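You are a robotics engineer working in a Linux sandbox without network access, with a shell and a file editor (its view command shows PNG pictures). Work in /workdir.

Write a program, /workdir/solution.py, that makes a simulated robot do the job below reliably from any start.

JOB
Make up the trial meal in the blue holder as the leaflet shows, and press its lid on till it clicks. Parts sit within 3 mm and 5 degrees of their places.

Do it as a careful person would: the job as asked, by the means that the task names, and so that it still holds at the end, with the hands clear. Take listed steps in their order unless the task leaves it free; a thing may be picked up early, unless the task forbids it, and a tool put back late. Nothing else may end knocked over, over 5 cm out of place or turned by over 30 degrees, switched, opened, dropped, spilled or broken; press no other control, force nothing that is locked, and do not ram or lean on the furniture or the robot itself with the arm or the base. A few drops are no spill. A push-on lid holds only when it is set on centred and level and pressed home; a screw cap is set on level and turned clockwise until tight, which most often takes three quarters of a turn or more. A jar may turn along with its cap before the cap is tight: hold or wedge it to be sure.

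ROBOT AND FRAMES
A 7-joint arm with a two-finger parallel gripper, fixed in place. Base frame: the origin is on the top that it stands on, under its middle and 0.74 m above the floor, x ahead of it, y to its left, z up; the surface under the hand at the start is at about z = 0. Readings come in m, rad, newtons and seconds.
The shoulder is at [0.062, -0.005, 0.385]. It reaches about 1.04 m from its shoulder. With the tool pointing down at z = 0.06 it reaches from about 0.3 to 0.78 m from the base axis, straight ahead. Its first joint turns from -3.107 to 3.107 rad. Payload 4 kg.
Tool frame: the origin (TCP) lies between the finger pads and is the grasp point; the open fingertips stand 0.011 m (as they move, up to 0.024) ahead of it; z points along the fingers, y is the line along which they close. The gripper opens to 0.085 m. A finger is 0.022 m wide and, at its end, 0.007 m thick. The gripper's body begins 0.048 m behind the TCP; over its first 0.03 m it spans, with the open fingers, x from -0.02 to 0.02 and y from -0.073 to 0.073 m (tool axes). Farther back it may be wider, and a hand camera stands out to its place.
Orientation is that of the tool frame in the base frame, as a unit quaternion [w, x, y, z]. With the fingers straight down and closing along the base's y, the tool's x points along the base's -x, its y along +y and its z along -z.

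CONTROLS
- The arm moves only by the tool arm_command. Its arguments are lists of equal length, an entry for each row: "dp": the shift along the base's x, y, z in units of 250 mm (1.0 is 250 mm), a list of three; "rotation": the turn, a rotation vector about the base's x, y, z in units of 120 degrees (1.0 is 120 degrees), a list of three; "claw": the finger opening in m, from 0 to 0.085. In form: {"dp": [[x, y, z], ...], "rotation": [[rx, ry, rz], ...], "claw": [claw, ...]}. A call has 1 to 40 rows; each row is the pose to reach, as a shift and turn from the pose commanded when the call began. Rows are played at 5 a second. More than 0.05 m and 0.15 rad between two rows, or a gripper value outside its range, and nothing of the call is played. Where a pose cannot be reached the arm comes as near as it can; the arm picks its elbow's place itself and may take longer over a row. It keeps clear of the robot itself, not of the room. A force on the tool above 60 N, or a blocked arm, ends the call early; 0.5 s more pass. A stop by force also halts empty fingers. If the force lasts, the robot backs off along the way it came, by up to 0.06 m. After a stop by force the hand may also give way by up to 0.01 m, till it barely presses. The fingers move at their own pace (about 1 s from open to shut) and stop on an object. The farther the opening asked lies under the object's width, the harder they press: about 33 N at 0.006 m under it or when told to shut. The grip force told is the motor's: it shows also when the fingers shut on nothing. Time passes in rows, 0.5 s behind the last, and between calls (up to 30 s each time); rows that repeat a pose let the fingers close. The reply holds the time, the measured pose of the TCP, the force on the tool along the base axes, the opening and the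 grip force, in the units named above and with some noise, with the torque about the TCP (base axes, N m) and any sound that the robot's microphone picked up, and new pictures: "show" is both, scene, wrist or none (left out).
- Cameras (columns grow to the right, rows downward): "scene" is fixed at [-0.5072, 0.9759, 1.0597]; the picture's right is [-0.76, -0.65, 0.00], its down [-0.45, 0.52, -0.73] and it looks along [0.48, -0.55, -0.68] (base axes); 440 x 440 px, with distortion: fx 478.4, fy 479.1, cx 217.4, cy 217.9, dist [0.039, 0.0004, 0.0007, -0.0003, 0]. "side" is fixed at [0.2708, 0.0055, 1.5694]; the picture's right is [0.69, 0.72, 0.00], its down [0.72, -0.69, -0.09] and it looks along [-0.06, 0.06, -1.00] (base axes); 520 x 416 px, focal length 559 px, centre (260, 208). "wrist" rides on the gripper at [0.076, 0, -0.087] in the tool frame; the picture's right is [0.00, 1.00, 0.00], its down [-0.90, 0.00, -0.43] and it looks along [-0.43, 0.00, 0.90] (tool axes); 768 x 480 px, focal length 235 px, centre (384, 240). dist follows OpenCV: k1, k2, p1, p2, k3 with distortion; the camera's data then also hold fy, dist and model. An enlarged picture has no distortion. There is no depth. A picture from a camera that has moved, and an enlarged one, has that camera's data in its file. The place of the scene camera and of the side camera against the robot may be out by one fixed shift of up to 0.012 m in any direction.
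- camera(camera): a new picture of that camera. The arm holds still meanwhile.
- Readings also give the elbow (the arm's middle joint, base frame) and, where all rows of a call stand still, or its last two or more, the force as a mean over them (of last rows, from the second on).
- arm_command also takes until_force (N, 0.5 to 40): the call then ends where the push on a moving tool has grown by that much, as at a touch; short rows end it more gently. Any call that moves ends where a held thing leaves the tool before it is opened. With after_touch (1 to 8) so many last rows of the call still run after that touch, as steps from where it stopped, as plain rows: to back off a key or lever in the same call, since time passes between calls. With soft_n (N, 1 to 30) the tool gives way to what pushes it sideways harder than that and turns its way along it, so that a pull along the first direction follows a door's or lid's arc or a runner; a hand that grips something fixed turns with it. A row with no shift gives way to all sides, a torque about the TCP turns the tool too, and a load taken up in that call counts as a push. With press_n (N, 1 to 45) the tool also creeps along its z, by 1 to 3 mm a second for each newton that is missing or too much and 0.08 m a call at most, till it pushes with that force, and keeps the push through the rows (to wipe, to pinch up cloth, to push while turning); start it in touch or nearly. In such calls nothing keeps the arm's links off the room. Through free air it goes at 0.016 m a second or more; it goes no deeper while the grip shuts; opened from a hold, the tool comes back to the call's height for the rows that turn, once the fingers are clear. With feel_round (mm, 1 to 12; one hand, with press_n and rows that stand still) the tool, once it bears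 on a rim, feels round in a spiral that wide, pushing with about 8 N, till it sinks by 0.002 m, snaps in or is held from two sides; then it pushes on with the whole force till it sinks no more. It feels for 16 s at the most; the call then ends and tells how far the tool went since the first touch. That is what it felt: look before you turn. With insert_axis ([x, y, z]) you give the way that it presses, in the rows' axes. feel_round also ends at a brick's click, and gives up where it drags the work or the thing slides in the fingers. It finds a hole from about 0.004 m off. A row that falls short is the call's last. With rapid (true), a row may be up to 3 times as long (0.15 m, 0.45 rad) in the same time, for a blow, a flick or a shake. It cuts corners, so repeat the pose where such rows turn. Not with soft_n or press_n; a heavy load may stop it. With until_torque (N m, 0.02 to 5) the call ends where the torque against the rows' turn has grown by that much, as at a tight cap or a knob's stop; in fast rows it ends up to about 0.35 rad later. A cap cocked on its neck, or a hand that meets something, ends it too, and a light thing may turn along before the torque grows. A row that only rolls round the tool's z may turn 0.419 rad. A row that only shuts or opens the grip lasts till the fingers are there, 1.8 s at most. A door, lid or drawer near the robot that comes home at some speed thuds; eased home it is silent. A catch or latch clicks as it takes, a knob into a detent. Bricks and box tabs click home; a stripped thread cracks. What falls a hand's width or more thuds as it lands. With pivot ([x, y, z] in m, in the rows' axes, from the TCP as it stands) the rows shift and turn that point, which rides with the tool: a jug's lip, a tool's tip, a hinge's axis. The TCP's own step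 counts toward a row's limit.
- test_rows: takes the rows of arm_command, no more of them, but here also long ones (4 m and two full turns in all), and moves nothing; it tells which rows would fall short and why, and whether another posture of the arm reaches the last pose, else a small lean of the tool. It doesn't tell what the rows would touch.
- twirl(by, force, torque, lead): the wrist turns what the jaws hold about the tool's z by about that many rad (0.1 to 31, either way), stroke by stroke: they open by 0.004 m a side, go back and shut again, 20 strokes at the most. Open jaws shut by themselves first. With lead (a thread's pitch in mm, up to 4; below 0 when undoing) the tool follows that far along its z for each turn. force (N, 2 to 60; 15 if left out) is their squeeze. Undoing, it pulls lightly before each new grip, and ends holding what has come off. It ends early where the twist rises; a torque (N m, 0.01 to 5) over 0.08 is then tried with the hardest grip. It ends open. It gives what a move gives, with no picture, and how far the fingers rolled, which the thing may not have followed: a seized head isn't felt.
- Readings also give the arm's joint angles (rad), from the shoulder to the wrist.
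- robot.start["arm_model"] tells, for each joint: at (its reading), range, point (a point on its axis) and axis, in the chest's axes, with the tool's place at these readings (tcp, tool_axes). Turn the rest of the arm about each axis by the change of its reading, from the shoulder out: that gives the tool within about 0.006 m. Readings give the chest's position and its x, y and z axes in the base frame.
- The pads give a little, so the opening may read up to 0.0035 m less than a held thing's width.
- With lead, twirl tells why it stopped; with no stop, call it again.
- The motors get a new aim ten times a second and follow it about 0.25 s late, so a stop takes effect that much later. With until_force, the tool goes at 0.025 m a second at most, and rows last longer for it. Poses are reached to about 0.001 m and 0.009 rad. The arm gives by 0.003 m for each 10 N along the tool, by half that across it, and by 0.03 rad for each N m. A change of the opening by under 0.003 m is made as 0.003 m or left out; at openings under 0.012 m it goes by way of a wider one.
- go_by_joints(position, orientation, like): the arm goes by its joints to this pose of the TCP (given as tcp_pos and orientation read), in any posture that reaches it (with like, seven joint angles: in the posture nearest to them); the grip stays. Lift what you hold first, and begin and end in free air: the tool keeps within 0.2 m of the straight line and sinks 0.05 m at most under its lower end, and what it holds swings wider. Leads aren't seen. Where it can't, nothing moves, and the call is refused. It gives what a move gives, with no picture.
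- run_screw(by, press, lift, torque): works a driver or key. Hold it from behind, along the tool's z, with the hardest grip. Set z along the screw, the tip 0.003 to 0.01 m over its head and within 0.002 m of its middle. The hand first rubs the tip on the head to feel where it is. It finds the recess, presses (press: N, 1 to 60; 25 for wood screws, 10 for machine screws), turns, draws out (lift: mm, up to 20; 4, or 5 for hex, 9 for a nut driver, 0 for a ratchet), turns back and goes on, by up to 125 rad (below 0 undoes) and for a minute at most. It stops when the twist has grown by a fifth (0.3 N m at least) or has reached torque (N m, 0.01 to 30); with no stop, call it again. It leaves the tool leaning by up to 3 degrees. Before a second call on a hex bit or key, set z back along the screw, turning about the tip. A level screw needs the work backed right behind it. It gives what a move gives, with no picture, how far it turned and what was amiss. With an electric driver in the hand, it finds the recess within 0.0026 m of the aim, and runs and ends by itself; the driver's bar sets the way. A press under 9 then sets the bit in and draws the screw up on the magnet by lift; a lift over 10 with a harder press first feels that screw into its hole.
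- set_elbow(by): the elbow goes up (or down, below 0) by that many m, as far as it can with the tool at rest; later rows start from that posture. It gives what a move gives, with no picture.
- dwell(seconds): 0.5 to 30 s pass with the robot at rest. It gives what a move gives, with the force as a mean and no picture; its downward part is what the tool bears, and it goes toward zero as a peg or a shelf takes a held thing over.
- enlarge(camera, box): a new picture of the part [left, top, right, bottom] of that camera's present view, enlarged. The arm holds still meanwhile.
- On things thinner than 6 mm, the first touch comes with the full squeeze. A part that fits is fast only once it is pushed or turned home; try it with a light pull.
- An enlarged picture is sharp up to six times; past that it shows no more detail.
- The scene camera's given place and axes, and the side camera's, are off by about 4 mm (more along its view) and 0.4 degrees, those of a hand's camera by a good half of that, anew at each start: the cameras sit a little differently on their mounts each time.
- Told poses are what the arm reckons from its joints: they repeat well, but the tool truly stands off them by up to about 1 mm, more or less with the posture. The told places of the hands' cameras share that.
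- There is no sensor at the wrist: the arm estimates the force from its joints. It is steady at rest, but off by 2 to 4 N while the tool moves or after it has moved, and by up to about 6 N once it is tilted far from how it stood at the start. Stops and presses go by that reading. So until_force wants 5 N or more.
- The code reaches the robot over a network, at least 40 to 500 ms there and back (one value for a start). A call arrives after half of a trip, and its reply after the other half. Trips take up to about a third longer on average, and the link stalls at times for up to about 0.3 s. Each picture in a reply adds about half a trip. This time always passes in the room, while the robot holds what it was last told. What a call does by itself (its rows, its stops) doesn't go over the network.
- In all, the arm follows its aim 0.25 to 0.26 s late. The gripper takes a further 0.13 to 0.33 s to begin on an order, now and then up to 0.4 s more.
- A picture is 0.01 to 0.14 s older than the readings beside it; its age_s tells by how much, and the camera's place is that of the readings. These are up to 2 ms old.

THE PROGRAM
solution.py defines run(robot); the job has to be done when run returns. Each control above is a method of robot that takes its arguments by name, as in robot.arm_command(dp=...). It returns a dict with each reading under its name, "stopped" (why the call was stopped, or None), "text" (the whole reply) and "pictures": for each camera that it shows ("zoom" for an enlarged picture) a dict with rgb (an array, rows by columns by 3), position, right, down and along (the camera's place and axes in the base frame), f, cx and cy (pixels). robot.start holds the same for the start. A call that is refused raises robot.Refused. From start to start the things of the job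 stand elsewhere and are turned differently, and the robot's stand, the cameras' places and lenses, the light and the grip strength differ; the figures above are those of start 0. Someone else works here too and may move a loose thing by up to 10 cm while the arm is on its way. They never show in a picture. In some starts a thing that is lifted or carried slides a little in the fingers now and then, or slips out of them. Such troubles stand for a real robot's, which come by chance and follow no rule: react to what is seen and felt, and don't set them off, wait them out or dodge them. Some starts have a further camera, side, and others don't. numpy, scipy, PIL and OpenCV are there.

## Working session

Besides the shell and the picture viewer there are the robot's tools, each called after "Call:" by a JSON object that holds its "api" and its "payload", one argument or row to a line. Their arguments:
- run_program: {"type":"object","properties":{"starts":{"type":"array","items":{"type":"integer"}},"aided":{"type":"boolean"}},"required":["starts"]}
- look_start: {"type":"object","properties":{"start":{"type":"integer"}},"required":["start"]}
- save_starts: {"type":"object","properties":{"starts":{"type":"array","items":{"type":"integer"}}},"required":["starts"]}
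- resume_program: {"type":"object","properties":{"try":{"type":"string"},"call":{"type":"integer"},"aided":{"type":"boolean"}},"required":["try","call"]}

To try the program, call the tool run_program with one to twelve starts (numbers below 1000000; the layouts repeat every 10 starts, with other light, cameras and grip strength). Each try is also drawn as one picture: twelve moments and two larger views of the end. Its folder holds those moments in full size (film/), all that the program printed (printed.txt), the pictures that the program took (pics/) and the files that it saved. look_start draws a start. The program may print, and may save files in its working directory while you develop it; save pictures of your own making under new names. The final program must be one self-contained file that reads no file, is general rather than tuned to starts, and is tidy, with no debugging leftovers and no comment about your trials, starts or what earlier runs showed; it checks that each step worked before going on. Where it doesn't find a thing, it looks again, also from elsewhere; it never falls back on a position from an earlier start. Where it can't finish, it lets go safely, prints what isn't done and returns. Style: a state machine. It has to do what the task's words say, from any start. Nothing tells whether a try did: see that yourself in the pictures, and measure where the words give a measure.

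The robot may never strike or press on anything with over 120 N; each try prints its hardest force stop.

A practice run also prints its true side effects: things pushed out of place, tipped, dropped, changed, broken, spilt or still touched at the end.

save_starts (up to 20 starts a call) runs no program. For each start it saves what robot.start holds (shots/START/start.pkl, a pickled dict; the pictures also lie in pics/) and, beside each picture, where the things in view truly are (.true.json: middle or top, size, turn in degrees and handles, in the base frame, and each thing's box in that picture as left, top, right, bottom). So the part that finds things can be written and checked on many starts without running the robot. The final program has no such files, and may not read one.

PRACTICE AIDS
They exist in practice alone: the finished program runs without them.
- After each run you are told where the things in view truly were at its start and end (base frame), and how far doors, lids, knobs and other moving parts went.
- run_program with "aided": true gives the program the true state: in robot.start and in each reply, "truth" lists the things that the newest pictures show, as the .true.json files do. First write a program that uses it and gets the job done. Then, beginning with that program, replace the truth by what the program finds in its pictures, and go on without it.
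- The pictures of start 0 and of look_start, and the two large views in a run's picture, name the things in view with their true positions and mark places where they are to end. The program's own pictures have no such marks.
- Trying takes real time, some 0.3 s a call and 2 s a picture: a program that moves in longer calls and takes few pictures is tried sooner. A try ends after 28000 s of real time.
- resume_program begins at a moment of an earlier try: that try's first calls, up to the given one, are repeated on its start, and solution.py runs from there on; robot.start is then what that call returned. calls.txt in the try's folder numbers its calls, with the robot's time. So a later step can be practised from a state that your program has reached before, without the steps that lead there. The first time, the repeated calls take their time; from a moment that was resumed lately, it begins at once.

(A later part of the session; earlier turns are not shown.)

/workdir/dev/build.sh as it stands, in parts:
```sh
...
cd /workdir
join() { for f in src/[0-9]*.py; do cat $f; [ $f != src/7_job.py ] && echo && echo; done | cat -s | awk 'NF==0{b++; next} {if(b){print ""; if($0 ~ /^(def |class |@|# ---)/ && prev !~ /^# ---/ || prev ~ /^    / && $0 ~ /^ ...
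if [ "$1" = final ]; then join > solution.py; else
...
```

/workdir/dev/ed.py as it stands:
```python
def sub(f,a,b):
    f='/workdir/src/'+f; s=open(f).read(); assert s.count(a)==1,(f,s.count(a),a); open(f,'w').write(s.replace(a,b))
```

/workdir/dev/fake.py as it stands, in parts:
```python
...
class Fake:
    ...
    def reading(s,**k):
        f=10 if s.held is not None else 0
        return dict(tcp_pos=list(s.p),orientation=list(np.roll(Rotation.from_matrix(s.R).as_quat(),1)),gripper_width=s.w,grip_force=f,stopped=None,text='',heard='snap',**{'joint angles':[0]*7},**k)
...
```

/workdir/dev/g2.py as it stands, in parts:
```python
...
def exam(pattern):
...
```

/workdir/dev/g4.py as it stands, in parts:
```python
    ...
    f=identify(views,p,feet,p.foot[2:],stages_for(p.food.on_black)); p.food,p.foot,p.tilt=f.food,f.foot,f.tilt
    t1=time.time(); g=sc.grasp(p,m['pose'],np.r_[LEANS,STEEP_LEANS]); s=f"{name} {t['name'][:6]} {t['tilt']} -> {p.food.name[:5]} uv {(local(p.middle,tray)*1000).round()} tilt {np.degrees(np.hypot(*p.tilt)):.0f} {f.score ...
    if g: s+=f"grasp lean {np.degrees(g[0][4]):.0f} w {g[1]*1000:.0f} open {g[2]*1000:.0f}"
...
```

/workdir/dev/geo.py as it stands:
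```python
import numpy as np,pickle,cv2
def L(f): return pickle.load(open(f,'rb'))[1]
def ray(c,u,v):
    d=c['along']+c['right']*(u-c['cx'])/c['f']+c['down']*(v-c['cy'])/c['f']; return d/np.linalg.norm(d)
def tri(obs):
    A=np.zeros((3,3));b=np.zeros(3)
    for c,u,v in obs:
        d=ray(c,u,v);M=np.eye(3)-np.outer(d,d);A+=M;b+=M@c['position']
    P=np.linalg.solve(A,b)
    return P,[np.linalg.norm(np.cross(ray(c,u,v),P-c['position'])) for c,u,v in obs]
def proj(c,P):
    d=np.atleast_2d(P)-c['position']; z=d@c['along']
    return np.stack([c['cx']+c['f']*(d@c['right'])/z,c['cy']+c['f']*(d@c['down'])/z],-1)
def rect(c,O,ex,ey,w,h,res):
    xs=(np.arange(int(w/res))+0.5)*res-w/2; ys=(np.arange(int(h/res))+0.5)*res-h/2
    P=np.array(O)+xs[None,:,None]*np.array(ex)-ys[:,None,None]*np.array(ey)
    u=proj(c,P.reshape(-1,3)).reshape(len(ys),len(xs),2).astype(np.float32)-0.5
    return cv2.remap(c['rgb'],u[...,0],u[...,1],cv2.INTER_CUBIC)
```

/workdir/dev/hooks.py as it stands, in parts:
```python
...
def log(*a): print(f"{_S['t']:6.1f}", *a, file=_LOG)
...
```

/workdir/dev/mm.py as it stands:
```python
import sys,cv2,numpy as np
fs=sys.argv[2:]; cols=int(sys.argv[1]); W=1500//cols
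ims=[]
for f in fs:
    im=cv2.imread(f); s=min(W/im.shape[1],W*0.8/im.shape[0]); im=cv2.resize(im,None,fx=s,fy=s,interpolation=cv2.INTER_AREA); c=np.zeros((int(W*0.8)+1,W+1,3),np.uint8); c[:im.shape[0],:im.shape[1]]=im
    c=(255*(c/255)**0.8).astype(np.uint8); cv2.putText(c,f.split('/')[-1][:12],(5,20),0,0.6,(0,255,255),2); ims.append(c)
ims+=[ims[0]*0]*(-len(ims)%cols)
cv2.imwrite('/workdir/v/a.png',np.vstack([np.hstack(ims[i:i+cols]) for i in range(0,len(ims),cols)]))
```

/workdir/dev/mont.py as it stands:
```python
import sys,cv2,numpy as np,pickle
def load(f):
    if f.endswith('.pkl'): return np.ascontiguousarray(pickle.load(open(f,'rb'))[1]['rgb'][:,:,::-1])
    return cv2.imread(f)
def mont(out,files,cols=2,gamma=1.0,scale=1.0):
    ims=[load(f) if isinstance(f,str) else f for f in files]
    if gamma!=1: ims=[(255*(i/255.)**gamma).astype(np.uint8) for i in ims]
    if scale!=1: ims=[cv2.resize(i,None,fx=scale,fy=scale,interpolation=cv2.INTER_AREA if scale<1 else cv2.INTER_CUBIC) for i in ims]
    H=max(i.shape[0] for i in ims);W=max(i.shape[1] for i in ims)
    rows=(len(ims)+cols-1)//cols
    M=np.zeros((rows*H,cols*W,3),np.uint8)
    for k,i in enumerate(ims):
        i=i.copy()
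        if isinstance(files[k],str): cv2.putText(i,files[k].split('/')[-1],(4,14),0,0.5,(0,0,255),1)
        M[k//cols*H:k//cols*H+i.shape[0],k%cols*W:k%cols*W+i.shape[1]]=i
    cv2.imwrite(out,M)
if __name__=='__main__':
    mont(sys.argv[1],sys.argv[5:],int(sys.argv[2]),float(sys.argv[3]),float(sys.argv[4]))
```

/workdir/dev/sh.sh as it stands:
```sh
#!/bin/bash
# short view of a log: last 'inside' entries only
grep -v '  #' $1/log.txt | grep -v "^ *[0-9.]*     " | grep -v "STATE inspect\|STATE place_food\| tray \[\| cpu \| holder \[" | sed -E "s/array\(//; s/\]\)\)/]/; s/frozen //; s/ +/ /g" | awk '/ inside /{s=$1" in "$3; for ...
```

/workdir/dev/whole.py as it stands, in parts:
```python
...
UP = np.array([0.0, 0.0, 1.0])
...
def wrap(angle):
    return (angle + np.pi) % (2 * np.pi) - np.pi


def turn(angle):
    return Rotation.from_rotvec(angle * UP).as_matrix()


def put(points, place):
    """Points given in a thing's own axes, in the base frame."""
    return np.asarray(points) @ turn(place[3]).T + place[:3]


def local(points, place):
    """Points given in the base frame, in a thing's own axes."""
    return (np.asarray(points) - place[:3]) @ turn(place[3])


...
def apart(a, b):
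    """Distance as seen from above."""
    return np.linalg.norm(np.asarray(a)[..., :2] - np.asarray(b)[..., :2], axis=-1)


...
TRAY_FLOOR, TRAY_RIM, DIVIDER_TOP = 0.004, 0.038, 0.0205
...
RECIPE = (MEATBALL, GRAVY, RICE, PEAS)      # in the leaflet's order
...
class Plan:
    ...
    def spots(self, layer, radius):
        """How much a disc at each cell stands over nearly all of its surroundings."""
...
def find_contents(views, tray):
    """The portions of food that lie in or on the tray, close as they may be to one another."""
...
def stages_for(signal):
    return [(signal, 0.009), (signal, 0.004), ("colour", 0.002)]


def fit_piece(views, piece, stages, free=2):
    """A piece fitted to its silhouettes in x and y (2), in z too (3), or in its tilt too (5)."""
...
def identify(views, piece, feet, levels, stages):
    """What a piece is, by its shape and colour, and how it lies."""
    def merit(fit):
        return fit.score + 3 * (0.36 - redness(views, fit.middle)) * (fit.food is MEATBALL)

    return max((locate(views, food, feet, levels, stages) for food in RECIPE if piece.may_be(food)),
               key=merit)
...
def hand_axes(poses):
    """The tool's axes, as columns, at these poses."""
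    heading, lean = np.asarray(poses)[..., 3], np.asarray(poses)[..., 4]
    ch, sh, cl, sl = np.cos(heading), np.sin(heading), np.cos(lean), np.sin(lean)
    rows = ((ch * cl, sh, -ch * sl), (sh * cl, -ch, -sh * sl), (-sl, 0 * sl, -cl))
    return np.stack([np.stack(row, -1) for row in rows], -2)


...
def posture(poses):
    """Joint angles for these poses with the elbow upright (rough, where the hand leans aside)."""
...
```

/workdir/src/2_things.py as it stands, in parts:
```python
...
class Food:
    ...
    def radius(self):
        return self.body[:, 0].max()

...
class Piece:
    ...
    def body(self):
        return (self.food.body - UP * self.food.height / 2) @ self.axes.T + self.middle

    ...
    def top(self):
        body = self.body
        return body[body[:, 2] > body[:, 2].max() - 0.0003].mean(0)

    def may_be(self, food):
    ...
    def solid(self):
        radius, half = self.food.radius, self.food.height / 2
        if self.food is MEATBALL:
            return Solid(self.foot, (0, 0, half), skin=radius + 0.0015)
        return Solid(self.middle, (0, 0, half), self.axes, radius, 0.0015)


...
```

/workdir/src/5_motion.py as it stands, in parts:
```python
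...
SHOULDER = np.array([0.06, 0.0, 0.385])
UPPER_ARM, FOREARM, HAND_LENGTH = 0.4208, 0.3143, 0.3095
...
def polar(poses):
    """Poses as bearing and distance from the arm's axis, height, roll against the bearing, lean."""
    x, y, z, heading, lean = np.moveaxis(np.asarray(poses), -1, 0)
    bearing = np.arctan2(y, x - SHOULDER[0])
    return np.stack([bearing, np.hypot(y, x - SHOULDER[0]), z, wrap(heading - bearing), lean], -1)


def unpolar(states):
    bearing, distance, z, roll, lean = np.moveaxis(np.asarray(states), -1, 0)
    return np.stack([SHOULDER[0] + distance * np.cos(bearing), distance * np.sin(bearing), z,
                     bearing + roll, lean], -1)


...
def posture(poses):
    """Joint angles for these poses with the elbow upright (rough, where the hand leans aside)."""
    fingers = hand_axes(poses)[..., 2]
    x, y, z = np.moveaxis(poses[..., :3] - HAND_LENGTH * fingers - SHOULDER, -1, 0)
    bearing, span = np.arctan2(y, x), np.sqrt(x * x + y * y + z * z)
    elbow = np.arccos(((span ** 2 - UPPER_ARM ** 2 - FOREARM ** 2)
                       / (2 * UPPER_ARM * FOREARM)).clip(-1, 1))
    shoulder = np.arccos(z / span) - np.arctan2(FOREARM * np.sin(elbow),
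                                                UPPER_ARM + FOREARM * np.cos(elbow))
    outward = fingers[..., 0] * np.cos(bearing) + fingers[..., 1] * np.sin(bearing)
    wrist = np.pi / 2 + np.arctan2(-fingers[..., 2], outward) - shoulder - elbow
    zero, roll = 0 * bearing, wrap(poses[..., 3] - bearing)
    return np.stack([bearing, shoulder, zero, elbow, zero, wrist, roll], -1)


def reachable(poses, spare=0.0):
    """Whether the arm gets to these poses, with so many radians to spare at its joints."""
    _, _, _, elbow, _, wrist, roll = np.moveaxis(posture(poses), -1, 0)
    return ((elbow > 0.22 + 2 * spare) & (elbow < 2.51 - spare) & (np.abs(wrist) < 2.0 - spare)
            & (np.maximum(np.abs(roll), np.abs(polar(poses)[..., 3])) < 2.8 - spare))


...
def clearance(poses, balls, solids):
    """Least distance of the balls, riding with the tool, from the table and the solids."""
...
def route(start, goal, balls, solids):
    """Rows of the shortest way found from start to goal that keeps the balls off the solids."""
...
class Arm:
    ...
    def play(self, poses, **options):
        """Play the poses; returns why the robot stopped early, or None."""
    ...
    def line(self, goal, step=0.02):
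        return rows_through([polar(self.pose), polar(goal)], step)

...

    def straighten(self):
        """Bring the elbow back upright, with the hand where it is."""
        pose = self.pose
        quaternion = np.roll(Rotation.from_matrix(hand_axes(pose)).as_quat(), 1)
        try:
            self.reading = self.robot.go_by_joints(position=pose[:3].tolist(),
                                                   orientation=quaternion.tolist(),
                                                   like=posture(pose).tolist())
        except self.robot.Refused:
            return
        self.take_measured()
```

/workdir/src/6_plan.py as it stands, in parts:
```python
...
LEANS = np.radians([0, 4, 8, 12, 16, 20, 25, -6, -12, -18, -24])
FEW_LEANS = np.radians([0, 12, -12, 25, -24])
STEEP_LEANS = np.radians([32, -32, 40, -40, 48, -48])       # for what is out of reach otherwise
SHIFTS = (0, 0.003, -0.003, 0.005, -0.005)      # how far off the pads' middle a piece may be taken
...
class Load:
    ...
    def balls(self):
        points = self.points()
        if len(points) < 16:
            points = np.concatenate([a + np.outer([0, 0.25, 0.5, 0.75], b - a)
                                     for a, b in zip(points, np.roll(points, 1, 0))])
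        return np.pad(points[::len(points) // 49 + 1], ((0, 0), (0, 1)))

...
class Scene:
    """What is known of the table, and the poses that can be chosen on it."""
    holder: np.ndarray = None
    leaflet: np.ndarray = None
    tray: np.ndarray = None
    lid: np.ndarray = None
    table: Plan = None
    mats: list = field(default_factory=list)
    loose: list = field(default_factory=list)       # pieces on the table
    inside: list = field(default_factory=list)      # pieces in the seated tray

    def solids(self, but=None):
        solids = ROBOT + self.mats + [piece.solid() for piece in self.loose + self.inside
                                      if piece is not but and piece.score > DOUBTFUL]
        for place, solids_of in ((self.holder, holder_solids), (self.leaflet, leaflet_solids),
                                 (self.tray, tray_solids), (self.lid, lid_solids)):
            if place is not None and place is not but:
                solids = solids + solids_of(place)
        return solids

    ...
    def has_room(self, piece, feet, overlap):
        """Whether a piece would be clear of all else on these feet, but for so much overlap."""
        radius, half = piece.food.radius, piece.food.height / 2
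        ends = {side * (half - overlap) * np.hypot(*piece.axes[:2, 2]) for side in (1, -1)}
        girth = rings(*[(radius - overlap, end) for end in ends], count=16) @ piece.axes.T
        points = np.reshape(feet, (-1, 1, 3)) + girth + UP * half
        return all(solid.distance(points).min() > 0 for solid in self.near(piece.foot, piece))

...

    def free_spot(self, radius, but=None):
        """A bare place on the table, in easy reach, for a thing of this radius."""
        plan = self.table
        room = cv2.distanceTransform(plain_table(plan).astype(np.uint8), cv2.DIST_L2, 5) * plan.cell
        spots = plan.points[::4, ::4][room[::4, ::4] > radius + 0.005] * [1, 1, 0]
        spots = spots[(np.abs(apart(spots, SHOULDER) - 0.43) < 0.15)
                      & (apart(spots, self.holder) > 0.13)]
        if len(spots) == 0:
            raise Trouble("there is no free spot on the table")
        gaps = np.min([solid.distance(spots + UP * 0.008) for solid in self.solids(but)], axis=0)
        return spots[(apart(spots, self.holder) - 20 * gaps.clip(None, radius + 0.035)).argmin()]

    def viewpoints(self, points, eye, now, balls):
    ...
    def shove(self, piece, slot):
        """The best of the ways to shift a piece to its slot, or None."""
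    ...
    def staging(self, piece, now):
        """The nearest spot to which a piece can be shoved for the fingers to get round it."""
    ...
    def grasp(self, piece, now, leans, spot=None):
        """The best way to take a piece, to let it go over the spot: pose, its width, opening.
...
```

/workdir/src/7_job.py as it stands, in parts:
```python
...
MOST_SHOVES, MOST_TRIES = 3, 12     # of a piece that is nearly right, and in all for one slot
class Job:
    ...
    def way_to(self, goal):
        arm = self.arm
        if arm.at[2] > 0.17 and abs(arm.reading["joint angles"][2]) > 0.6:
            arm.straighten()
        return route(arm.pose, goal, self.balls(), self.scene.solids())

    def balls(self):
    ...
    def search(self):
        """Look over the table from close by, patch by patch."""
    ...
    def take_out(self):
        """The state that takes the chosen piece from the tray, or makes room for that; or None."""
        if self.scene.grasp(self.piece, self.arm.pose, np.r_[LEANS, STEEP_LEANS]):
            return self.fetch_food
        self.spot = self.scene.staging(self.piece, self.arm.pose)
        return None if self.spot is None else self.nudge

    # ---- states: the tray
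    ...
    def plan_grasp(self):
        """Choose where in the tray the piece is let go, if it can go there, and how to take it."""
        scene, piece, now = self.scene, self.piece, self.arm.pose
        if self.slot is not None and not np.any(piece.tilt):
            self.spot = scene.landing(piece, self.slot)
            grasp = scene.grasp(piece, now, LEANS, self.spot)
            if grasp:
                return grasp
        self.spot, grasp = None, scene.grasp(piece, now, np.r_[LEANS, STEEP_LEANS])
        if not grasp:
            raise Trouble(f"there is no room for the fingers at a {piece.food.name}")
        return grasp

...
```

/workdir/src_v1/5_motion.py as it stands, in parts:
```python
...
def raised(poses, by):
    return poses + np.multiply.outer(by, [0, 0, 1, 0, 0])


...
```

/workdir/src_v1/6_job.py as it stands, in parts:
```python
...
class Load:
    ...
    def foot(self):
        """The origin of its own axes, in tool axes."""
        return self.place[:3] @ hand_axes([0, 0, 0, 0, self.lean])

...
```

```bash
cd /workdir; grep -n -m1 -B14 -A8 "TROUBLE put_aside" runs/038_start113/log.txt | cut -c1-230; for s in 118 112; do echo == $s; grep -n -B4 -A3 "TROUBLE.*out of reach" runs/038_start$s/log.txt | grep -v "STATE recover\|PIC" | head -24 | cut -c1-230; done
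```

```text
365- 556.3    identify 2 gravy pellet z 10 tilt 180 score 0.94 | truth gravy pellet tilt 180 err [ 0.  0. -1.] uv [-22.0, 99.8]
366- 561.5   #251 arm 8  [0.3523, 0.2254, 0.092] w 0.0465 0.0 F [-2.6, 0.6, 0.4] q [0.31, 1.03, -0.38, 1.57, 0.17, 1.12, -0.45]   
367- 561.5   #252 PIC p0252_fetch_food
368- 561.5    identify 2 gravy pellet z 10 tilt 180 score 0.93 | truth gravy pellet tilt 180 err [ 0.  0. -1.] uv [-22.0, 99.8]
369- 566.5   #253 arm 5  [0.3528, 0.2254, 0.0524] w 0.0465 0.1 F [-2.2, 0.8, 0.4] q [0.31, 1.11, -0.38, 1.55, 0.2, 1.06, -0.46]   
370- 567.3   #254 arm 1  [0.3529, 0.2253, 0.0527] w 0.0465 0.0 F [-2.1, 0.8, 0.3] q [0.31, 1.11, -0.38, 1.55, 0.2, 1.06, -0.46]   
371- 568.7   #255 arm 4  [0.3522, 0.2257, 0.0529] w 0.0465 0.0 F [-1.5, 0.7, 0.4] q [0.31, 1.12, -0.38, 1.54, 0.19, 1.07, -0.46]   
372- 570.3   #256 arm 5 {'until_force': 6.0} [0.3515, 0.2252, 0.0284] w 0.0465 0.0 F [-1.6, 1.2, 0.8] q [0.32, 1.16, -0.36, 1.53, 0.2, 1.04, -0.46]   
373- 572.1   #257 arm 3  [0.3517, 0.2253, 0.0288] w 0.0279 9.9 F [-1.2, 1.2, 1.6] q [0.32, 1.16, -0.36, 1.53, 0.2, 1.04, -0.46]   
374- 574.0   #258 arm 6  [0.352, 0.2253, 0.0872] w 0.0279 10.8 F [-3.2, 0.7, -0.8] q [0.31, 1.05, -0.39, 1.56, 0.17, 1.12, -0.46]   
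375- 574.0  piece [0.3402 0.2223 0.    ] [3.14 0.  ] err [0.2 0.3] z 0.058 tilt 180 yaw -55.0 grip 0.0279 10.8 lean 32 foot [0.0052 0.     0.0307]
376- 574.0  cpu 8.9
377- 574.0 STATE put_aside ('gravy pellet', array([0.3402, 0.2223, 0.    ]))
378- 579.4   #259 arm 15  [0.1103, 0.29, 0.0871] w 0.0279 10.5 F [-0.1, -1.9, 0.3] q [1.93, 0.87, 0.02, 2.19, 0.91, 0.63, -3.02]   REACH
379: 579.4 TROUBLE put_aside out of reach
380- 579.4 STATE recover ('gravy pellet', array([0.3402, 0.2223, 0.    ]))
381- 580.8   #260 arm 4  [0.1102, 0.2903, 0.1077] w 0.0279 9.7 F [-0.6, -1.6, -1.5] q [1.95, 0.8, 0.05, 2.2, 0.83, 0.65, -2.92]   
382- 580.8 STATE put_aside ('gravy pellet', array([0.3402, 0.2223, 0.    ]))
383- 582.0   #261 arm 5  [0.1099, 0.2896, 0.1068] w 0.0279 10.3 F [-0.5, -1.4, -1.1] q [1.96, 0.81, 0.05, 2.2, 0.83, 0.65, -2.92]   REACH
384- 582.0 TROUBLE put_aside out of reach
385- 582.0 STATE recover ('gravy pellet', array([0.3402, 0.2223, 0.    ]))
386- 583.4   #262 arm 4  [0.1096, 0.29, 0.1269] w 0.0279 9.5 F [-1.5, -2.3, -2.0] q [1.98, 0.75, 0.08, 2.19, 0.75, 0.68, -2.83]   
387- 583.4 STATE put_aside ('gravy pellet', array([0.3402, 0.2223, 0.    ]))
== 118
168- 244.0   #120 arm 3  [0.2772, 0.2086, 0.0465] w 0.0332 0.0 F [0.3, 0.1, -0.8] q [0.55, 0.86, -0.28, 2.33, -1.48, -0.2, 0.74]   
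169- 245.8   #121 arm 6  [0.2765, 0.208, 0.0935] w 0.0332 0.0 F [0.1, 0.1, -1.5] q [0.42, 0.74, -0.46, 2.33, -1.99, -0.32, 1.24]   
170- 245.8 STATE inspect ('meatball', array([0.5029, 0.4655, 0.    ]))
171- 251.5   #122 arm 24  [0.2953, 0.1688, 0.155] w 0.0332 0.1 F [-0.2, -0.6, -0.5] q [-0.11, 1.79, -2.11, 2.34, -1.78, -2.05, 3.06]   REACH
172: 251.5 TROUBLE inspect out of reach
173- 251.5  tray [ 0.4 -0.6] -0.1 err [-0.2 -0.7] z 0.008 tilt 0 yaw -90.0
174- 251.5  inside 2 m0[0.7, -1.1] m1[23.0, 0.0]
--
570- 867.7   #404 arm 3  [0.204, 0.2585, 0.04] w 0.0853 0.0 F [0.4, -0.9, -2.3] q [0.84, 0.88, -0.3, 2.35, -1.31, -0.24, 0.26]   
571- 869.6   #405 arm 6  [0.2034, 0.2575, 0.0812] w 0.0853 0.1 F [0.6, -1.6, -1.4] q [0.83, 0.74, -0.3, 2.36, -1.85, -0.22, 0.8]   
572- 869.6 STATE inspect ('gravy pellet', array([0.2034, 0.2055, 0.012 ]))
573- 875.3   #406 arm 24  [0.2811, 0.1869, 0.1536] w 0.0853 0.1 F [-0.5, -0.3, -0.2] q [-0.04, 1.81, -2.12, 2.33, -1.77, -2.05, 3.06]   REACH
574: 875.3 TROUBLE inspect out of reach
575- 875.3  tray [0.2 0.1] -0.0 err [-0.5 -0.5] z 0.008 tilt 0 yaw -90.0
576- 875.3  inside 8 m0[0.7, -0.3] m1[0.3, -0.1] m2[0.0, 0.1] m3[-0.5, -0.9] m4[0.1, -1.3] m5[-0.4, -0.9] g0[0.0, 0.0] g1[-40.2, -0.0]
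--
1070-1683.7   #759 arm 3  [0.3784, 0.1157, 0.092] w 0.0381 0.1 F [0.0, -0.8, -0.8] q [0.2, 0.72, 0.16, 2.37, 1.43, -0.4, -0.22]   
1071-1685.1   #760 arm 4  [0.3786, 0.1152, 0.1204] w 0.0381 0.1 F [0.1, -0.5, -1.9] q [0.19, 0.63, 0.16, 2.37, 1.68, -0.39, -0.48]   
1072-1685.1 STATE survey ('pea portion', array([0.381, 0.126, 0.   ]))
1073-1689.8   #761 arm 17  [0.2851, 0.3213, 0.4641] w 0.0381 0.1 F [1.0, -0.7, -1.2] q [1.28, -0.01, 0.39, 1.72, 3.06, -1.18, -2.93]   REACH
1074:1689.8 TROUBLE survey out of reach
1075-1689.8  holder [0.2394 0.1497 0.     4.7141] err [-0.001  -0.001   0.0018  0.0049  0.0017  0.0011] leaflet [0.4614 0.1963 0.     4.6077] tray [0.2397 0.1496 0.008  4.7168] lid [ 0.2885 -0.0679  0.      6.2151] mats [(array([ 
1076-1689.8     pea portion [ 0.5075 -0.1623  0.    ] 0.114 err [-1.5  1.7] z 0.0 tilt 0 yaw 55.0
1077-1689.8     pea portion [0.3694 0.2    0.    ] 1.0 err [ -5.6 -10. ] z 0.0 tilt 90 yaw -120.0
== 112
653- 959.2   #449 arm 3  [0.2047, 0.257, 0.0447] w 0.0335 0.0 F [-1.7, 0.2, -0.8] q [1.45, 0.9, 0.54, 2.38, 1.44, -0.42, -2.53]   
654- 961.0   #450 arm 6  [0.2051, 0.257, 0.0926] w 0.0335 0.0 F [-1.4, -0.2, -0.8] q [1.5, 0.74, 0.62, 2.38, 1.84, -0.42, -2.89]   
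655- 961.0 STATE inspect ('gravy pellet', array([ 0.3917, -0.1496,  0.01  ]))
656- 962.8   #451 arm 6  [0.1885, 0.2258, 0.1773] w 0.0335 0.1 F [-2.6, 0.5, -0.9] q [1.93, 0.62, 1.26, 2.45, 2.16, -0.74, -3.05]   REACH
657: 962.8 TROUBLE inspect out of reach
658- 962.8  tray [ 0.3 -0.8] 0.1 err [-1.1  0.1] z 0.008 tilt 0 yaw -90.0
659- 962.8  inside 7 m0[-1.0, 0.4] m1[-0.9, -0.6] m2[1.1, 0.3] m3[-0.3, -0.2] m4[-0.0, -0.8] m5[0.3, -0.8] g0[26.0, -0.0]
--
768-1131.0   #526 arm 4  [0.2673, 0.1752, 0.12] w 0.0424 0.1 F [-1.7, 0.1, -1.0] q [1.29, 0.69, 0.83, 2.45, 1.88, -0.52, -2.53]   
769-1131.0 STATE survey ('gravy pellet', array([0.3708, 0.219 , 0.    ]))
770-1136.6   #527 arm 16  [0.2663, 0.319, 0.4578] w 0.0424 0.1 F [-1.9, 0.9, -1.3] q [1.87, 1.04, 2.39, 1.73, 2.13, -2.05, -2.02]   REACH
771:1136.6 TROUBLE survey out of reach
772-1136.6  holder [0.2407 0.2004 0.     4.708 ] err [-0.0018 -0.002  -0.002   0.0068 -0.0048 -0.0005] leaflet [0.4785 0.1987 0.     4.5902] tray [0.2398 0.1999 0.008  4.7089] lid [ 0.292  -0.0378  0.      6.209 ] mats [(array([0.
773-1136.6     pea portion [ 0.0715 -0.1839  0.    ] 0.105 err [ 5.5 -2.9] z 0.0 tilt 0 yaw 144.0
774-1136.6     gravy pellet [ 0.4916 -0.1682  0.    ] 0.104 err [1.6 2.8] z 0.0 tilt 0 yaw 18.0
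```

```bash
cd /workdir; grep -c REACH runs/0[123]*/log.txt | grep -v ":0"; cd dev; cat > q1.py <<'E'
from lib import *
# real joints vs model, from pictures (pose known)
rows=[]
for d in sorted(glob.glob('../runs/03[1678]*')):
    q=None; Q={}
    for l in open(d+'/log.txt'):
        m=re.search(r' q (\[[^\]]*\])',l)
        if m: q=eval(m.group(1))
        m=re.search(r'PIC (\S+)',l)
        if m and q: Q[m.group(1)]=q
    for n,q in Q.items():
        m=pickle.load(open(f'{d}/{n}.pkl','rb')); rows.append(np.r_[m['pose'],q])
np.save('/tmp/q.npy',rows)
E
python3 q1.py; cat > q2.py <<'E'
from lib import *
A=np.load('/tmp/q.npy'); P,Q=A[:,:5],A[:,5:]
def exact(poses):
    axes=hand_axes(poses); old=posture(poses); b,s,_,e=np.moveaxis(old,-1,0)[:4]
    R=(Rotation.from_rotvec(np.outer(b,[0,0,1]))*Rotation.from_rotvec(np.outer(s+e,[0,1,0]))).inv()*Rotation.from_matrix(axes)
    return np.c_[old[:,:4],R.as_euler('ZYZ')]
E=exact(P); k=(np.abs(Q[:,2])<0.06)&(np.abs(Q[:,4])>0.3)
print(k.sum()); print(np.c_[Q[k],E[k]][::max(1,k.sum()//12)].round(2))
print(np.percentile(np.abs(Q[:,4]),[50,90,99,100]),np.percentile(Q[:,5],[0,1,10,50]))
E
python3 q2.py
```

```text
runs/015_start34/log.txt:3
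runs/015_start35/log.txt:2
runs/015_start38/log.txt:3
runs/038_start112/log.txt:4
runs/038_start113/log.txt:30
runs/038_start118/log.txt:47
34
[[ 0.85  0.71  0.04  2.39  0.61  0.3   0.14  0.82  0.71  0.    2.38 -0.65  0.32  3.04]
 [-0.75  0.4  -0.01  2.43 -0.35  0.47  2.64 -0.73  0.41 -0.    2.43  0.35  0.47  0.52]
 [ 1.08  0.68  0.04  2.37 -0.35  0.1  -0.7   1.06  0.68  0.    2.37  0.    0.09 -2.09]
 [ 0.72  0.68  0.03  2.38 -0.39  0.29 -0.05  0.71  0.68  0.    2.39  0.33  0.28 -3.02]
 [ 0.82  0.68 -0.02  2.4  -0.33  0.19 -0.25  0.84  0.68  0.    2.4   0.4   0.2  -2.96]
 [-0.4   0.67 -0.    2.37 -0.37  0.23 -0.28 -0.39  0.67 -0.    2.37  0.38  0.23 -2.86]
 [ 0.97  0.66  0.    2.48 -0.75  0.   -0.22  0.98  0.66  0.    2.48  0.    0.   -2.16]
 [ 0.92  0.7  -0.02  2.28 -0.37  0.27 -0.56  0.93  0.7   0.    2.29  0.44  0.26 -2.65]
 [ 0.92  0.66 -0.02  2.33 -0.61  0.08  1.25  0.93  0.67  0.    2.32  0.75  0.09  1.75]
 [ 1.06  0.58  0.03  2.37 -0.36  0.14 -2.25  1.04  0.58  0.    2.36  0.24  0.15 -0.77]
 [ 1.07  0.58  0.05  2.35 -0.39  0.16 -2.22  1.04  0.58  0.    2.35  0.24  0.15 -0.77]
 [ 0.06  0.68 -0.02  2.39 -0.36  0.13 -0.5   0.07  0.68  0.    2.39  0.44  0.14 -2.72]
 [ 0.08  0.76  0.04  2.37  0.69  0.42  0.04  0.05  0.77  0.    2.37 -0.72  0.44  3.13]
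 [ 0.57  0.7  -0.04  2.35 -0.39  0.34 -0.23  0.6   0.7   0.    2.36  0.47  0.35 -3.  ]
 [ 0.9   0.66 -0.03  2.32 -0.55  0.09  1.19  0.93  0.67  0.    2.32  0.74  0.09  1.76]
 [-0.05  0.56 -0.03  2.39 -0.71  0.16 -1.37 -0.02  0.56 -0.    2.4   0.81  0.17 -1.86]
 [-0.01  0.73  0.05  2.42  0.51  0.33  0.08 -0.05  0.74 -0.    2.41 -0.59  0.34 -3.13]]
[0.13  0.7   1.482 2.84 ] [-1.85  -0.188  0.22   0.67 ]
```

```bash
cd /workdir; dev/sh.sh runs/038_start110 | grep -v "STATE fetch_food\|slide\| piece \[\|STATE recover\|STATE survey" | cut -c1-140 | tail -12;  dev/sh.sh runs/038_start116 | cut -c1-140 | tail -14; grep -B6 -A3 "TROUBLE press_lid" runs/038_start116/log.txt | cut -c1-200;  python3 dev/mm.py 4 $(ls runs/038_start110/p*examine.png | tail -4)
```

```text
1238.5 in 12 r0[-1.1,0.7]
1265.1 carry_food off [0.0, -20.0] drop 0.5 hd -180 lean 16
1275.0 in 13 p1[-0.6,-20.4]
1275.0 STATE nudge ('rice portion', [0.2143, 0.1705, 0.012 ]
1302.1 in 13 r0[0.4,0.6]
1302.1 STATE nudge ('pea portion', [0.2566, 0.1206, 0.012 ]
1326.0 in 13 p1[-0.4,0.2]
1362.1 TROUBLE place_food SIMULATED slip
1427.6 in 14 p2[8.6,-0.3]
1427.6 STATE examine ('pea portion', [0.2402, 0.1114, 0.012 ]
1441.4 identify 5 pea portion z 27 tilt 86 score 0.8 | truth pea portion tilt 90 err [ 0. -0. -1.] uv [86.9, -0.4]
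1441.4 STATE finish ('pea portion', [0.2403, 0.1125, 0.0163]
1456.6 STATE fetch_lid 
1463.3 fit lid [1. 0.5] 1.0 err [ 1.2 -0.6] z 0.0 tilt 0 yaw -39.0
1478.7 STATE press_lid 
1480.1 TROUBLE press_lid stopped in row 4: the held thing left the tool; the commanded pose is now the measured one
1480.1 STATE recover 
1482.6 STATE survey 
1544.5 in 14
1544.5 STATE fetch_lid 
1551.5 fit lid [1.1 0.3] 0.99 err [ 1.1 -0.2] z 0.0 tilt 0 yaw -36.0
1566.5 STATE press_lid 
1573.8 lower_flat 1.4
1579.0 STATE check_lid 
1582.5 fit lid [-0.8 -0.6] 0.82 err [-1.1 -0.4] z 0.039 tilt 0 yaw 45.0
1582.5 STATE finish 
1471.2   #692 PIC p0692_fetch_lid
1474.6   #693 arm 12 {'until_force': 6.0} [0.2935, -0.1689, 0.0365] w 0.0464 0.0 F [-1.5, 1.7, -0.8] q [-0.52, 0.86, 0.15, 2.38, 0.86, -0.15, -0.94]   
1476.6   #694 arm 3  [0.2934, -0.1689, 0.0365] w 0.022 31.9 F [0.5, 1.4, 1.8] q [-0.52, 0.86, 0.15, 2.38, 0.86, -0.15, -0.94]   
1478.7   #695 arm 7  [0.2934, -0.1694, 0.0961] w 0.022 31.5 F [-0.8, -0.7, -1.1] q [-0.79, 0.67, -0.21, 2.38, 0.9, 0.17, -0.96]   
1478.7 STATE press_lid 
1480.1   #696 arm 15  [0.325, -0.1326, 0.1004] w 0.0 25.8 F [0.0, 1.5, -0.1] q [-0.69, 0.68, -0.3, 2.35, 0.94, 0.24, -0.86] stopped in row 4: the held thing left the tool; the commanded pose is   
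1480.1 TROUBLE press_lid stopped in row 4: the held thing left the tool; the commanded pose is now the measured one
1480.1 STATE recover 
1481.3   #697 arm 3  [0.325, -0.1326, 0.1005] w 0.01 0.1 F [0.4, 1.6, 0.2] q [-0.69, 0.67, -0.3, 2.35, 0.94, 0.24, -0.86]   
1482.6   #698 arm 3  [0.3245, -0.1328, 0.1204] w 0.01 0.1 F [-0.2, 1.3, -1.8] q [-0.78, 0.63, -0.42, 2.34, 0.86, 0.32, -0.79]   
```

View /workdir/v/a.png

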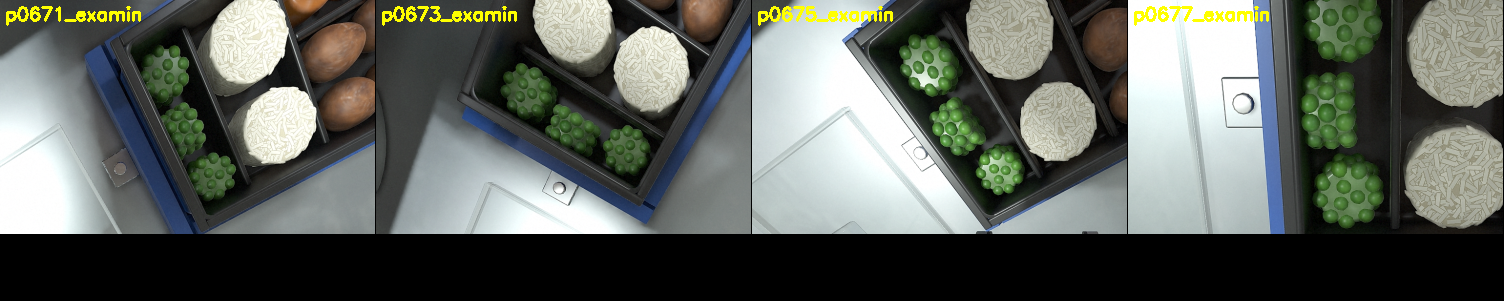

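```bash
cd /workdir/dev; cp -r ../src ../src_v4; python3 - <<'E'
from ed import sub
sub('5_motion.py', '''    """Joint angles for these poses with the elbow upright (rough, where the hand leans aside)."""
    fingers = hand_axes(poses)[..., 2]
    x, y, z = np.moveaxis(poses[..., :3] - HAND_LENGTH * fingers - SHOULDER, -1, 0)
''', '''    """Joint angles for these poses with the elbow upright (rough, where the wrist is straight)."""
    axes = hand_axes(poses)
    x, y, z = np.moveaxis(poses[..., :3] - HAND_LENGTH * axes[..., 2] - SHOULDER, -1, 0)
''')
sub('5_motion.py', '''    outward = fingers[..., 0] * np.cos(bearing) + fingers[..., 1] * np.sin(bearing)
    wrist = np.pi / 2 + np.arctan2(-fingers[..., 2], outward) - shoulder - elbow
    zero, roll = 0 * bearing, wrap(poses[..., 3] - bearing)
    return np.stack([bearing, shoulder, zero, elbow, zero, wrist, roll], -1)
''', '''
    def turned(a, b, angle):
        cos, sin = np.cos(angle)[..., None], np.sin(angle)[..., None]
        return cos * a + sin * b, cos * b - sin * a

    # The tool's axes as seen from each link in turn.
    outward, aside = turned(axes[..., 0, :], axes[..., 1, :], bearing)
    along, across = turned(axes[..., 2, :], outward, shoulder + elbow)
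    twist = np.arctan(aside[..., 2] * across[..., 2] / (across[..., 2] ** 2 + 0.01))
    across, aside = turned(across, aside, twist)
    wrist = np.arctan2(across[..., 2], along[..., 2])
    roll = np.arctan2(aside[..., 0], -aside[..., 1])
    return np.stack([bearing, shoulder, 0 * bearing, elbow, -twist, wrist, roll], -1)
''')
E
cat > q2.py <<'E'
from lib import *
A=np.load('/tmp/q.npy'); P,Q=A[:,:5],A[:,5:]
E=posture(P); k=(np.abs(Q[:,2])<0.06)&(np.abs(Q[:,4])>0.3)
print(k.sum()); print(np.c_[Q[k],E[k]][::max(1,k.sum()//10)].round(2))
k=(np.abs(Q[:,2])<0.3); print(np.percentile(np.abs(wrap(Q-E))[k],[50,90,99],axis=0).round(2)); print((~reachable(P)).sum(),len(P)); print(np.c_[Q,E][~reachable(P)].round(2))
E
python3 q2.py
cat > g5.py <<'E'
from g2 import *
name,M,food,t=list(exam('../runs/038_start110'))[-1]
m=M[-1]; views=[x['view'] for x in M]; v=views[0]; tray=m['tray']; floor=tray[2]+TRAY_FLOOR
sc=Scene(m['holder'],m['leaflet'],tray,m['lid']); sc.inside=find_contents([v],tray)
for p in sc.inside:
    tt=min([q for q in m['truth'] if any(fd.name in q['name'] and fd.signal==p.food.signal for fd in RECIPE)],key=lambda q:apart(q['centre'],p.foot)); p.food=next(fd for fd in RECIPE if fd.name in tt['name'])
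    p.foot[2]=floor; p.foot=fit_piece([v],p,[(p.food.on_black,0.005),('colour',0.0025)]).foot
p=min(sc.inside,key=lambda p:apart(p.foot,m['foot']))
sight=v.eye-p.middle; feet=p.foot+np.outer([0.002,0.016,0.03],sight/sight[2])
f=identify(views,p,feet,p.foot[2:],stages_for(p.food.on_black)); p.food,p.foot,p.tilt=f.food,f.foot,f.tilt
print(local(p.middle,tray),local(p.top,tray),p.axes[:,2]@turn(tray[3]))
for d in (0,0.005,0.01):
    spot=put((-d,0,0),np.r_[p.foot,tray[3]]); q=replace(p,foot=spot); s2=replace(sc,inside=[o for o in sc.inside if o is not p]+[q])
    print(d,[sc.has_room(p,spot,o) for o in (0.003,0.004,0.005)],d and sc.shove(p,spot) is not None,[s2.grasp(q,m['pose'],LEANS) is not None for q.attempts in range(4)])
print(sc.staging(p,m['pose']))
E
python3 g5.py
```

```text
34
[[ 0.85  0.71  0.04  2.39  0.61  0.3   0.14  0.82  0.71  0.    2.38  0.58  0.31  0.17]
 [ 0.91  0.67 -0.03  2.33 -0.57  0.08  1.22  0.93  0.67  0.    2.32 -0.28  0.08  0.92]
 [ 0.72  0.68  0.03  2.38 -0.39  0.29 -0.05  0.71  0.68  0.    2.39 -0.29  0.28 -0.15]
 [ 0.35  0.68 -0.    2.38 -0.44  0.28 -0.17  0.35  0.68  0.    2.38 -0.39  0.28 -0.23]
 [ 0.97  0.66  0.    2.48 -0.75  0.   -0.22  0.98  0.66  0.    2.48 -0.    0.   -0.98]
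 [ 0.97  0.66 -0.    2.48 -0.56  0.   -0.4   0.98  0.66  0.    2.47 -0.    0.01 -0.98]
 [ 1.06  0.58  0.03  2.37 -0.36  0.14 -2.25  1.04  0.58  0.    2.36 -0.16  0.15 -2.45]
 [ 1.05  0.58  0.03  2.36 -0.36  0.15 -2.25  1.04  0.58  0.    2.36 -0.16  0.15 -2.45]
 [ 0.08  0.76  0.04  2.37  0.69  0.42  0.04  0.05  0.77  0.    2.37  0.68  0.44  0.05]
 [ 0.69  0.7   0.02  2.32 -0.33  0.39 -0.09  0.67  0.7   0.    2.32 -0.28  0.39 -0.14]
 [-0.05  0.56 -0.03  2.39 -0.71  0.16 -1.37 -0.02  0.56 -0.    2.4  -0.54  0.16 -1.54]
 [-0.04  0.74  0.01  2.39  0.8   0.35  0.03 -0.05  0.74 -0.    2.39  0.74  0.35  0.09]]
[[0.1  0.   0.14 0.   0.1  0.01 0.09]
 [0.2  0.01 0.26 0.01 0.49 0.03 0.5 ]
 [0.26 0.03 0.29 0.02 0.87 0.08 0.87]]
73 3685
[[-0.08  0.78  0.72 ...  0.37  0.29 -2.92]
 [-0.29  0.7   0.41 ...  0.37  0.29 -2.92]
 [ 0.82  0.82  0.49 ...  0.84  0.39  3.13]
 ...
 [-0.61  0.75 -0.31 ... -0.48  0.4   2.95]
 [-0.52  0.73 -0.18 ... -0.48  0.4   2.95]
 [-0.52  0.73 -0.2  ... -0.48  0.4   2.95]]
[ 0.088 -0.     0.019] [ 0.094 -0.     0.035] [0.995 0.067 0.075]
0 [True, True, True] 0 [False, False, False, True]
0.005 [True, True, True] False [False, False, False, False]
0.01 [True, True, True] False [False, False, False, False]
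None
```

```bash
cd /workdir/dev; cat > q3.py <<'E'
from lib import *
for d in sorted(glob.glob('../runs/03[178]*')):
    q=None; out=[]; n=0; st=0
    for l in open(d+'/log.txt'):
        m=re.search(r'#(\d+) (\w+) (\d+) .*?\[([^\]]*)\] w .* q (\[[^\]]*\])',l)
        if m:
            q2=np.array(eval(m.group(5))); p2=np.array(eval(m.group(4)))
            if m.group(2)=='go_': st+=1
            elif q is not None and apart(p,p2)>0.03:
                n+=1; trig=abs(q[4])>1.6 or q[5]*abs(np.sin(q[4]))<-0.1; bad='REACH' in l or abs(q2[4])>2.2 or abs(q2[2])>1.5
                if (trig or bad) and len(out)<9: out.append(f"{'T' if trig else ''}{'!' if bad else ''}({q[4]:.1f},{q[5]:.2f}>{q2[2]:.1f},{q2[4]:.1f})")
            q,p=q2,p2
    print(d[-12:],n,st,' '.join(out))
E
python3 q3.py
```

```text
/031_start52 159 33 T(1.0,-0.59>0.6,2.0) T!(2.0,-0.68>0.9,2.5)
/031_start53 99 8 
/031_start54 104 15 
/031_start55 105 13 
/031_start56 107 15 
/031_start57 101 14 
/031_start58 118 19 
037_start110 266 30 T!(1.9,-0.26>2.1,2.1) T!(2.0,-0.29>0.5,2.7) T(2.0,-0.36>0.7,2.2) T!(2.2,-0.48>0.3,2.6) T!(1.9,-0.38>2.1,2.1)
037_start111 234 58 T(0.8,-0.23>-1.4,0.8)
037_start114 171 23 
037_start115 188 25 T!(1.7,0.44>-1.6,0.4)
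038_start110 179 32 T(0.8,-0.37>-1.4,1.0)
038_start112 203 36 T!(1.6,-0.57>0.3,2.8) T(2.8,-0.65>0.8,2.0) T(2.0,-0.55>0.9,1.9) T(1.9,-0.58>0.9,2.0) T(2.0,-0.70>0.6,1.8) T!(1.8,-0.42>1.3,2.2) T!(1.4,-0.40>0.3,2.8) T(2.8,-0.65>0.7,2.1) T(2.1,-0.48>0.7,2.1)
038_start113 70 13 !(0.2,1.12>0.0,0.9)
038_start116 198 34 
038_start117 178 36 !(0.8,0.71>-1.7,0.5) T!(-1.7,-0.09>-1.1,-2.7) T(-2.7,-0.67>-0.4,-1.7) T!(-1.7,-0.22>-1.0,-2.7) T!(-2.7,-0.66>-0.6,-2.4) T!(-2.4,-0.80>-0.7,-2.4) T!(-2.4,-1.20>-0.7,-2.2) T(-2.2,-0.59>-0.6,-2.0) T!(-2.1,-0.44>-1.8,-2.6)
038_start118 192 30 T!(-2.0,-0.32>-2.1,-1.8) T!(-1.8,-2.04>-2.0,-2.2) T!(-1.9,-0.22>-2.1,-1.8) T!(-1.8,-2.02>-2.0,-2.2) T(-2.1,-0.50>0.4,-0.9) T(-1.7,-1.35>-1.2,-1.9) T!(-2.0,-1.28>-2.1,-2.2) T!(-2.2,-1.77>-2.0,-2.2) T!(-2.2,-1.77>-2.0,-2.2)
```

```bash
cd /workdir/dev; python3 - <<'E'
from ed import sub
sub('2_things.py', '''        return body[body[:, 2] > body[:, 2].max() - 0.0003].mean(0)
''', '''        return np.r_[body[body[:, 2] > body[:, 2].max() - 0.002, :2].mean(0), body[:, 2].max()]
''')
sub('5_motion.py', '''    def straighten(self):
        """Bring the elbow back upright, with the hand where it is."""
        pose = self.pose
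''', '''    def straighten(self, pose):
        """Go to a pose close by, and get there with the elbow upright and the wrist untwisted."""
''')
sub('7_job.py', '''        arm = self.arm
        if arm.at[2] > 0.17 and abs(arm.reading["joint angles"][2]) > 0.6:
            arm.straighten()
        return route(arm.pose, goal, self.balls(), self.scene.solids())
''', '''        """Rows that lead to the goal, or None; a twisted arm is first put straight."""
        arm, solids = self.arm, self.scene.solids()
        _, _, swing, _, twist, wrist, _ = arm.reading["joint angles"]
        twisted = abs(twist) > 1.6 or wrist * abs(np.sin(twist)) < -0.1
        if twisted and apart(goal, arm.at) > 0.01:
            arm.play(arm.line(raised(arm.pose, max(0.005, 0.13 - arm.at[2]))))
            bearing, distance, z, roll, _ = polar(arm.pose)
            upright = unpolar([bearing, max(distance, 0.26), max(z, 0.18), roll, 0])
            free = reachable(upright) and clearance(upright, self.balls(), solids) > 0.02
            arm.straighten(upright if free else arm.pose)
        elif abs(swing) > 0.6 and arm.at[2] > 0.17:
            arm.straighten(arm.pose)
        return route(arm.pose, goal, self.balls(), solids)
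''')
sub('6_plan.py', '''    def free_spot(self, radius, but=None):
        """A bare place on the table, in easy reach, for a thing of this radius."""
''', '''    def free_spot(self, radius):
        """A bare place on the table, in easy reach and not used before, for so large a thing."""
''')
sub('6_plan.py', '''        spots = spots[(np.abs(apart(spots, SHOULDER) - 0.43) < 0.15)
                      & (apart(spots, self.holder) > 0.13)]
''', '''        spots = spots[(np.abs(apart(spots, SHOULDER) - 0.46) < 0.13)
                      & (apart(spots, self.holder) > 0.13)]
''')
sub('6_plan.py', '''        gaps = np.min([solid.distance(spots + UP * 0.008) for solid in self.solids(but)], axis=0)
        return spots[(apart(spots, self.holder) - 20 * gaps.clip(None, radius + 0.035)).argmin()]
''', '''        gaps = np.min([solid.distance(spots + UP * 0.008) for solid in self.solids()]
                      + [apart(spots, used) for used in self.used], axis=0)
        cost = apart(spots, self.holder) - 20 * gaps.clip(None, radius + 0.035)
        self.used = self.used[-2:] + [spots[cost.argmin()]]
        return self.used[-1]
''')
sub('6_plan.py', '''not used before, for''', '''not used of late, for''')
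sub('6_plan.py', '''    inside: list = field(default_factory=list)      # pieces in the seated tray
''', '''    inside: list = field(default_factory=list)      # pieces in the seated tray
    used: list = field(default_factory=list)        # the latest spots chosen on the table
''')
sub('7_job.py', '''        if self.scene.grasp(self.piece, self.arm.pose, np.r_[LEANS, STEEP_LEANS]):
            return self.fetch_food
        self.spot = self.scene.staging(self.piece, self.arm.pose)
        return None if self.spot is None else self.nudge
''', '''        scene, piece, now = self.scene, self.piece, self.arm.pose
        if scene.grasp(piece, now, ALL_LEANS):
            return self.fetch_food
        self.spot = scene.staging(piece, now)
        if self.spot is not None:
            return self.nudge
        piece.attempts += MOST_SHOVES
        return self.fetch_food if scene.grasp(piece, now, ALL_LEANS) else None
''')
sub('7_job.py', "scene.grasp(piece, now, np.r_[LEANS, STEEP_LEANS])", "scene.grasp(piece, now, ALL_LEANS)")
sub('6_plan.py', "STEEP_LEANS = np.radians([32, -32, 40, -40, 48, -48])       # for what is out of reach otherwise", "ALL_LEANS = np.r_[LEANS, np.radians([32, -32, 40, -40, 48, -48])]   # for want of anything better")
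E
sed -i 's/np.r_\[LEANS,STEEP_LEANS\]/ALL_LEANS/g' g*.py; python3 g5.py; python3 fake.py 3 8 & python3 fake.py 4 7; wait
```

```text
[ 0.088 -0.     0.019] [0.087 0.    0.035] [0.995 0.067 0.075]
0 [True, True, True] 0 [False, False, False, True]
0.005 [True, True, True] True [False, False, False, False]
0.01 [True, True, True] True [False, False, False, False]
[0.235 0.113 0.016]
  TROUBLE place_food there is no free way for the hand ('meatball', array([-0.002,  0.465,  0.   ])) [-0.002  0.458  0.096  1.571 -0.314]
  TROUBLE place_food there is no free way for the hand ('meatball', array([0.369, 0.15 , 0.   ])) [ 0.367  0.143  0.096  1.309 -0.314]
  TROUBLE place_food there is no free way for the hand ('meatball', array([0.37, 0.2 , 0.  ])) [ 0.366  0.194  0.096  1.047 -0.314]
  TROUBLE place_food there is no free way for the hand ('meatball', array([0.37 , 0.251, 0.   ])) [ 0.365  0.246  0.096  0.785 -0.314]
4 14 rows 1203 calls 143 nudges 2 aside 3 m3/-6 m0/0 m3/4 m0/0 m2/4 m0/-18 m0/-18 m0/-18 63s
The meal is made up and closed.
3 14 rows 2553 calls 345 nudges 14 aside 1 p0/0 m3/-6 m1/-6 m3/0 m1/0 m3/0 m3/4 g1/8 g7/0 g9/0 r4/12 r3/8 p1/16 p1/16 p13/16 122s
The meal is made up and closed.
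7 14 rows 2335 calls 290 nudges 9 aside 0 m2/0 m0/-6 m6/16 m1/0 m3/0 m2/4 g0/12 g9/12 g8/0 r4/16 r2/8 p0/20 p0/20 p11/12 70s
  TROUBLE place_food there is no free way for the hand ('meatball', array([0.251, 0.509, 0.01 ])) [ 0.249  0.502  0.096  1.309 -0.314]
  TROUBLE place_food there is no free way for the hand ('meatball', array([0.369, 0.2  , 0.   ])) [ 0.366  0.194  0.096  1.047 -0.314]
  TROUBLE place_food there is no free way for the hand ('meatball', array([0.37, 0.25, 0.  ])) [ 0.365  0.245  0.096  0.785 -0.314]
  TROUBLE place_food there is no free way for the hand ('meatball', array([0.24 , 0.321, 0.   ])) [ 0.24   0.314  0.096  1.571 -0.314]
8 14 rows 1204 calls 143 nudges 2 aside 3 m5/16 m0/0 m2/0 m0/0 m2/4 m0/-18 m0/-18 m0/-18 55s
```

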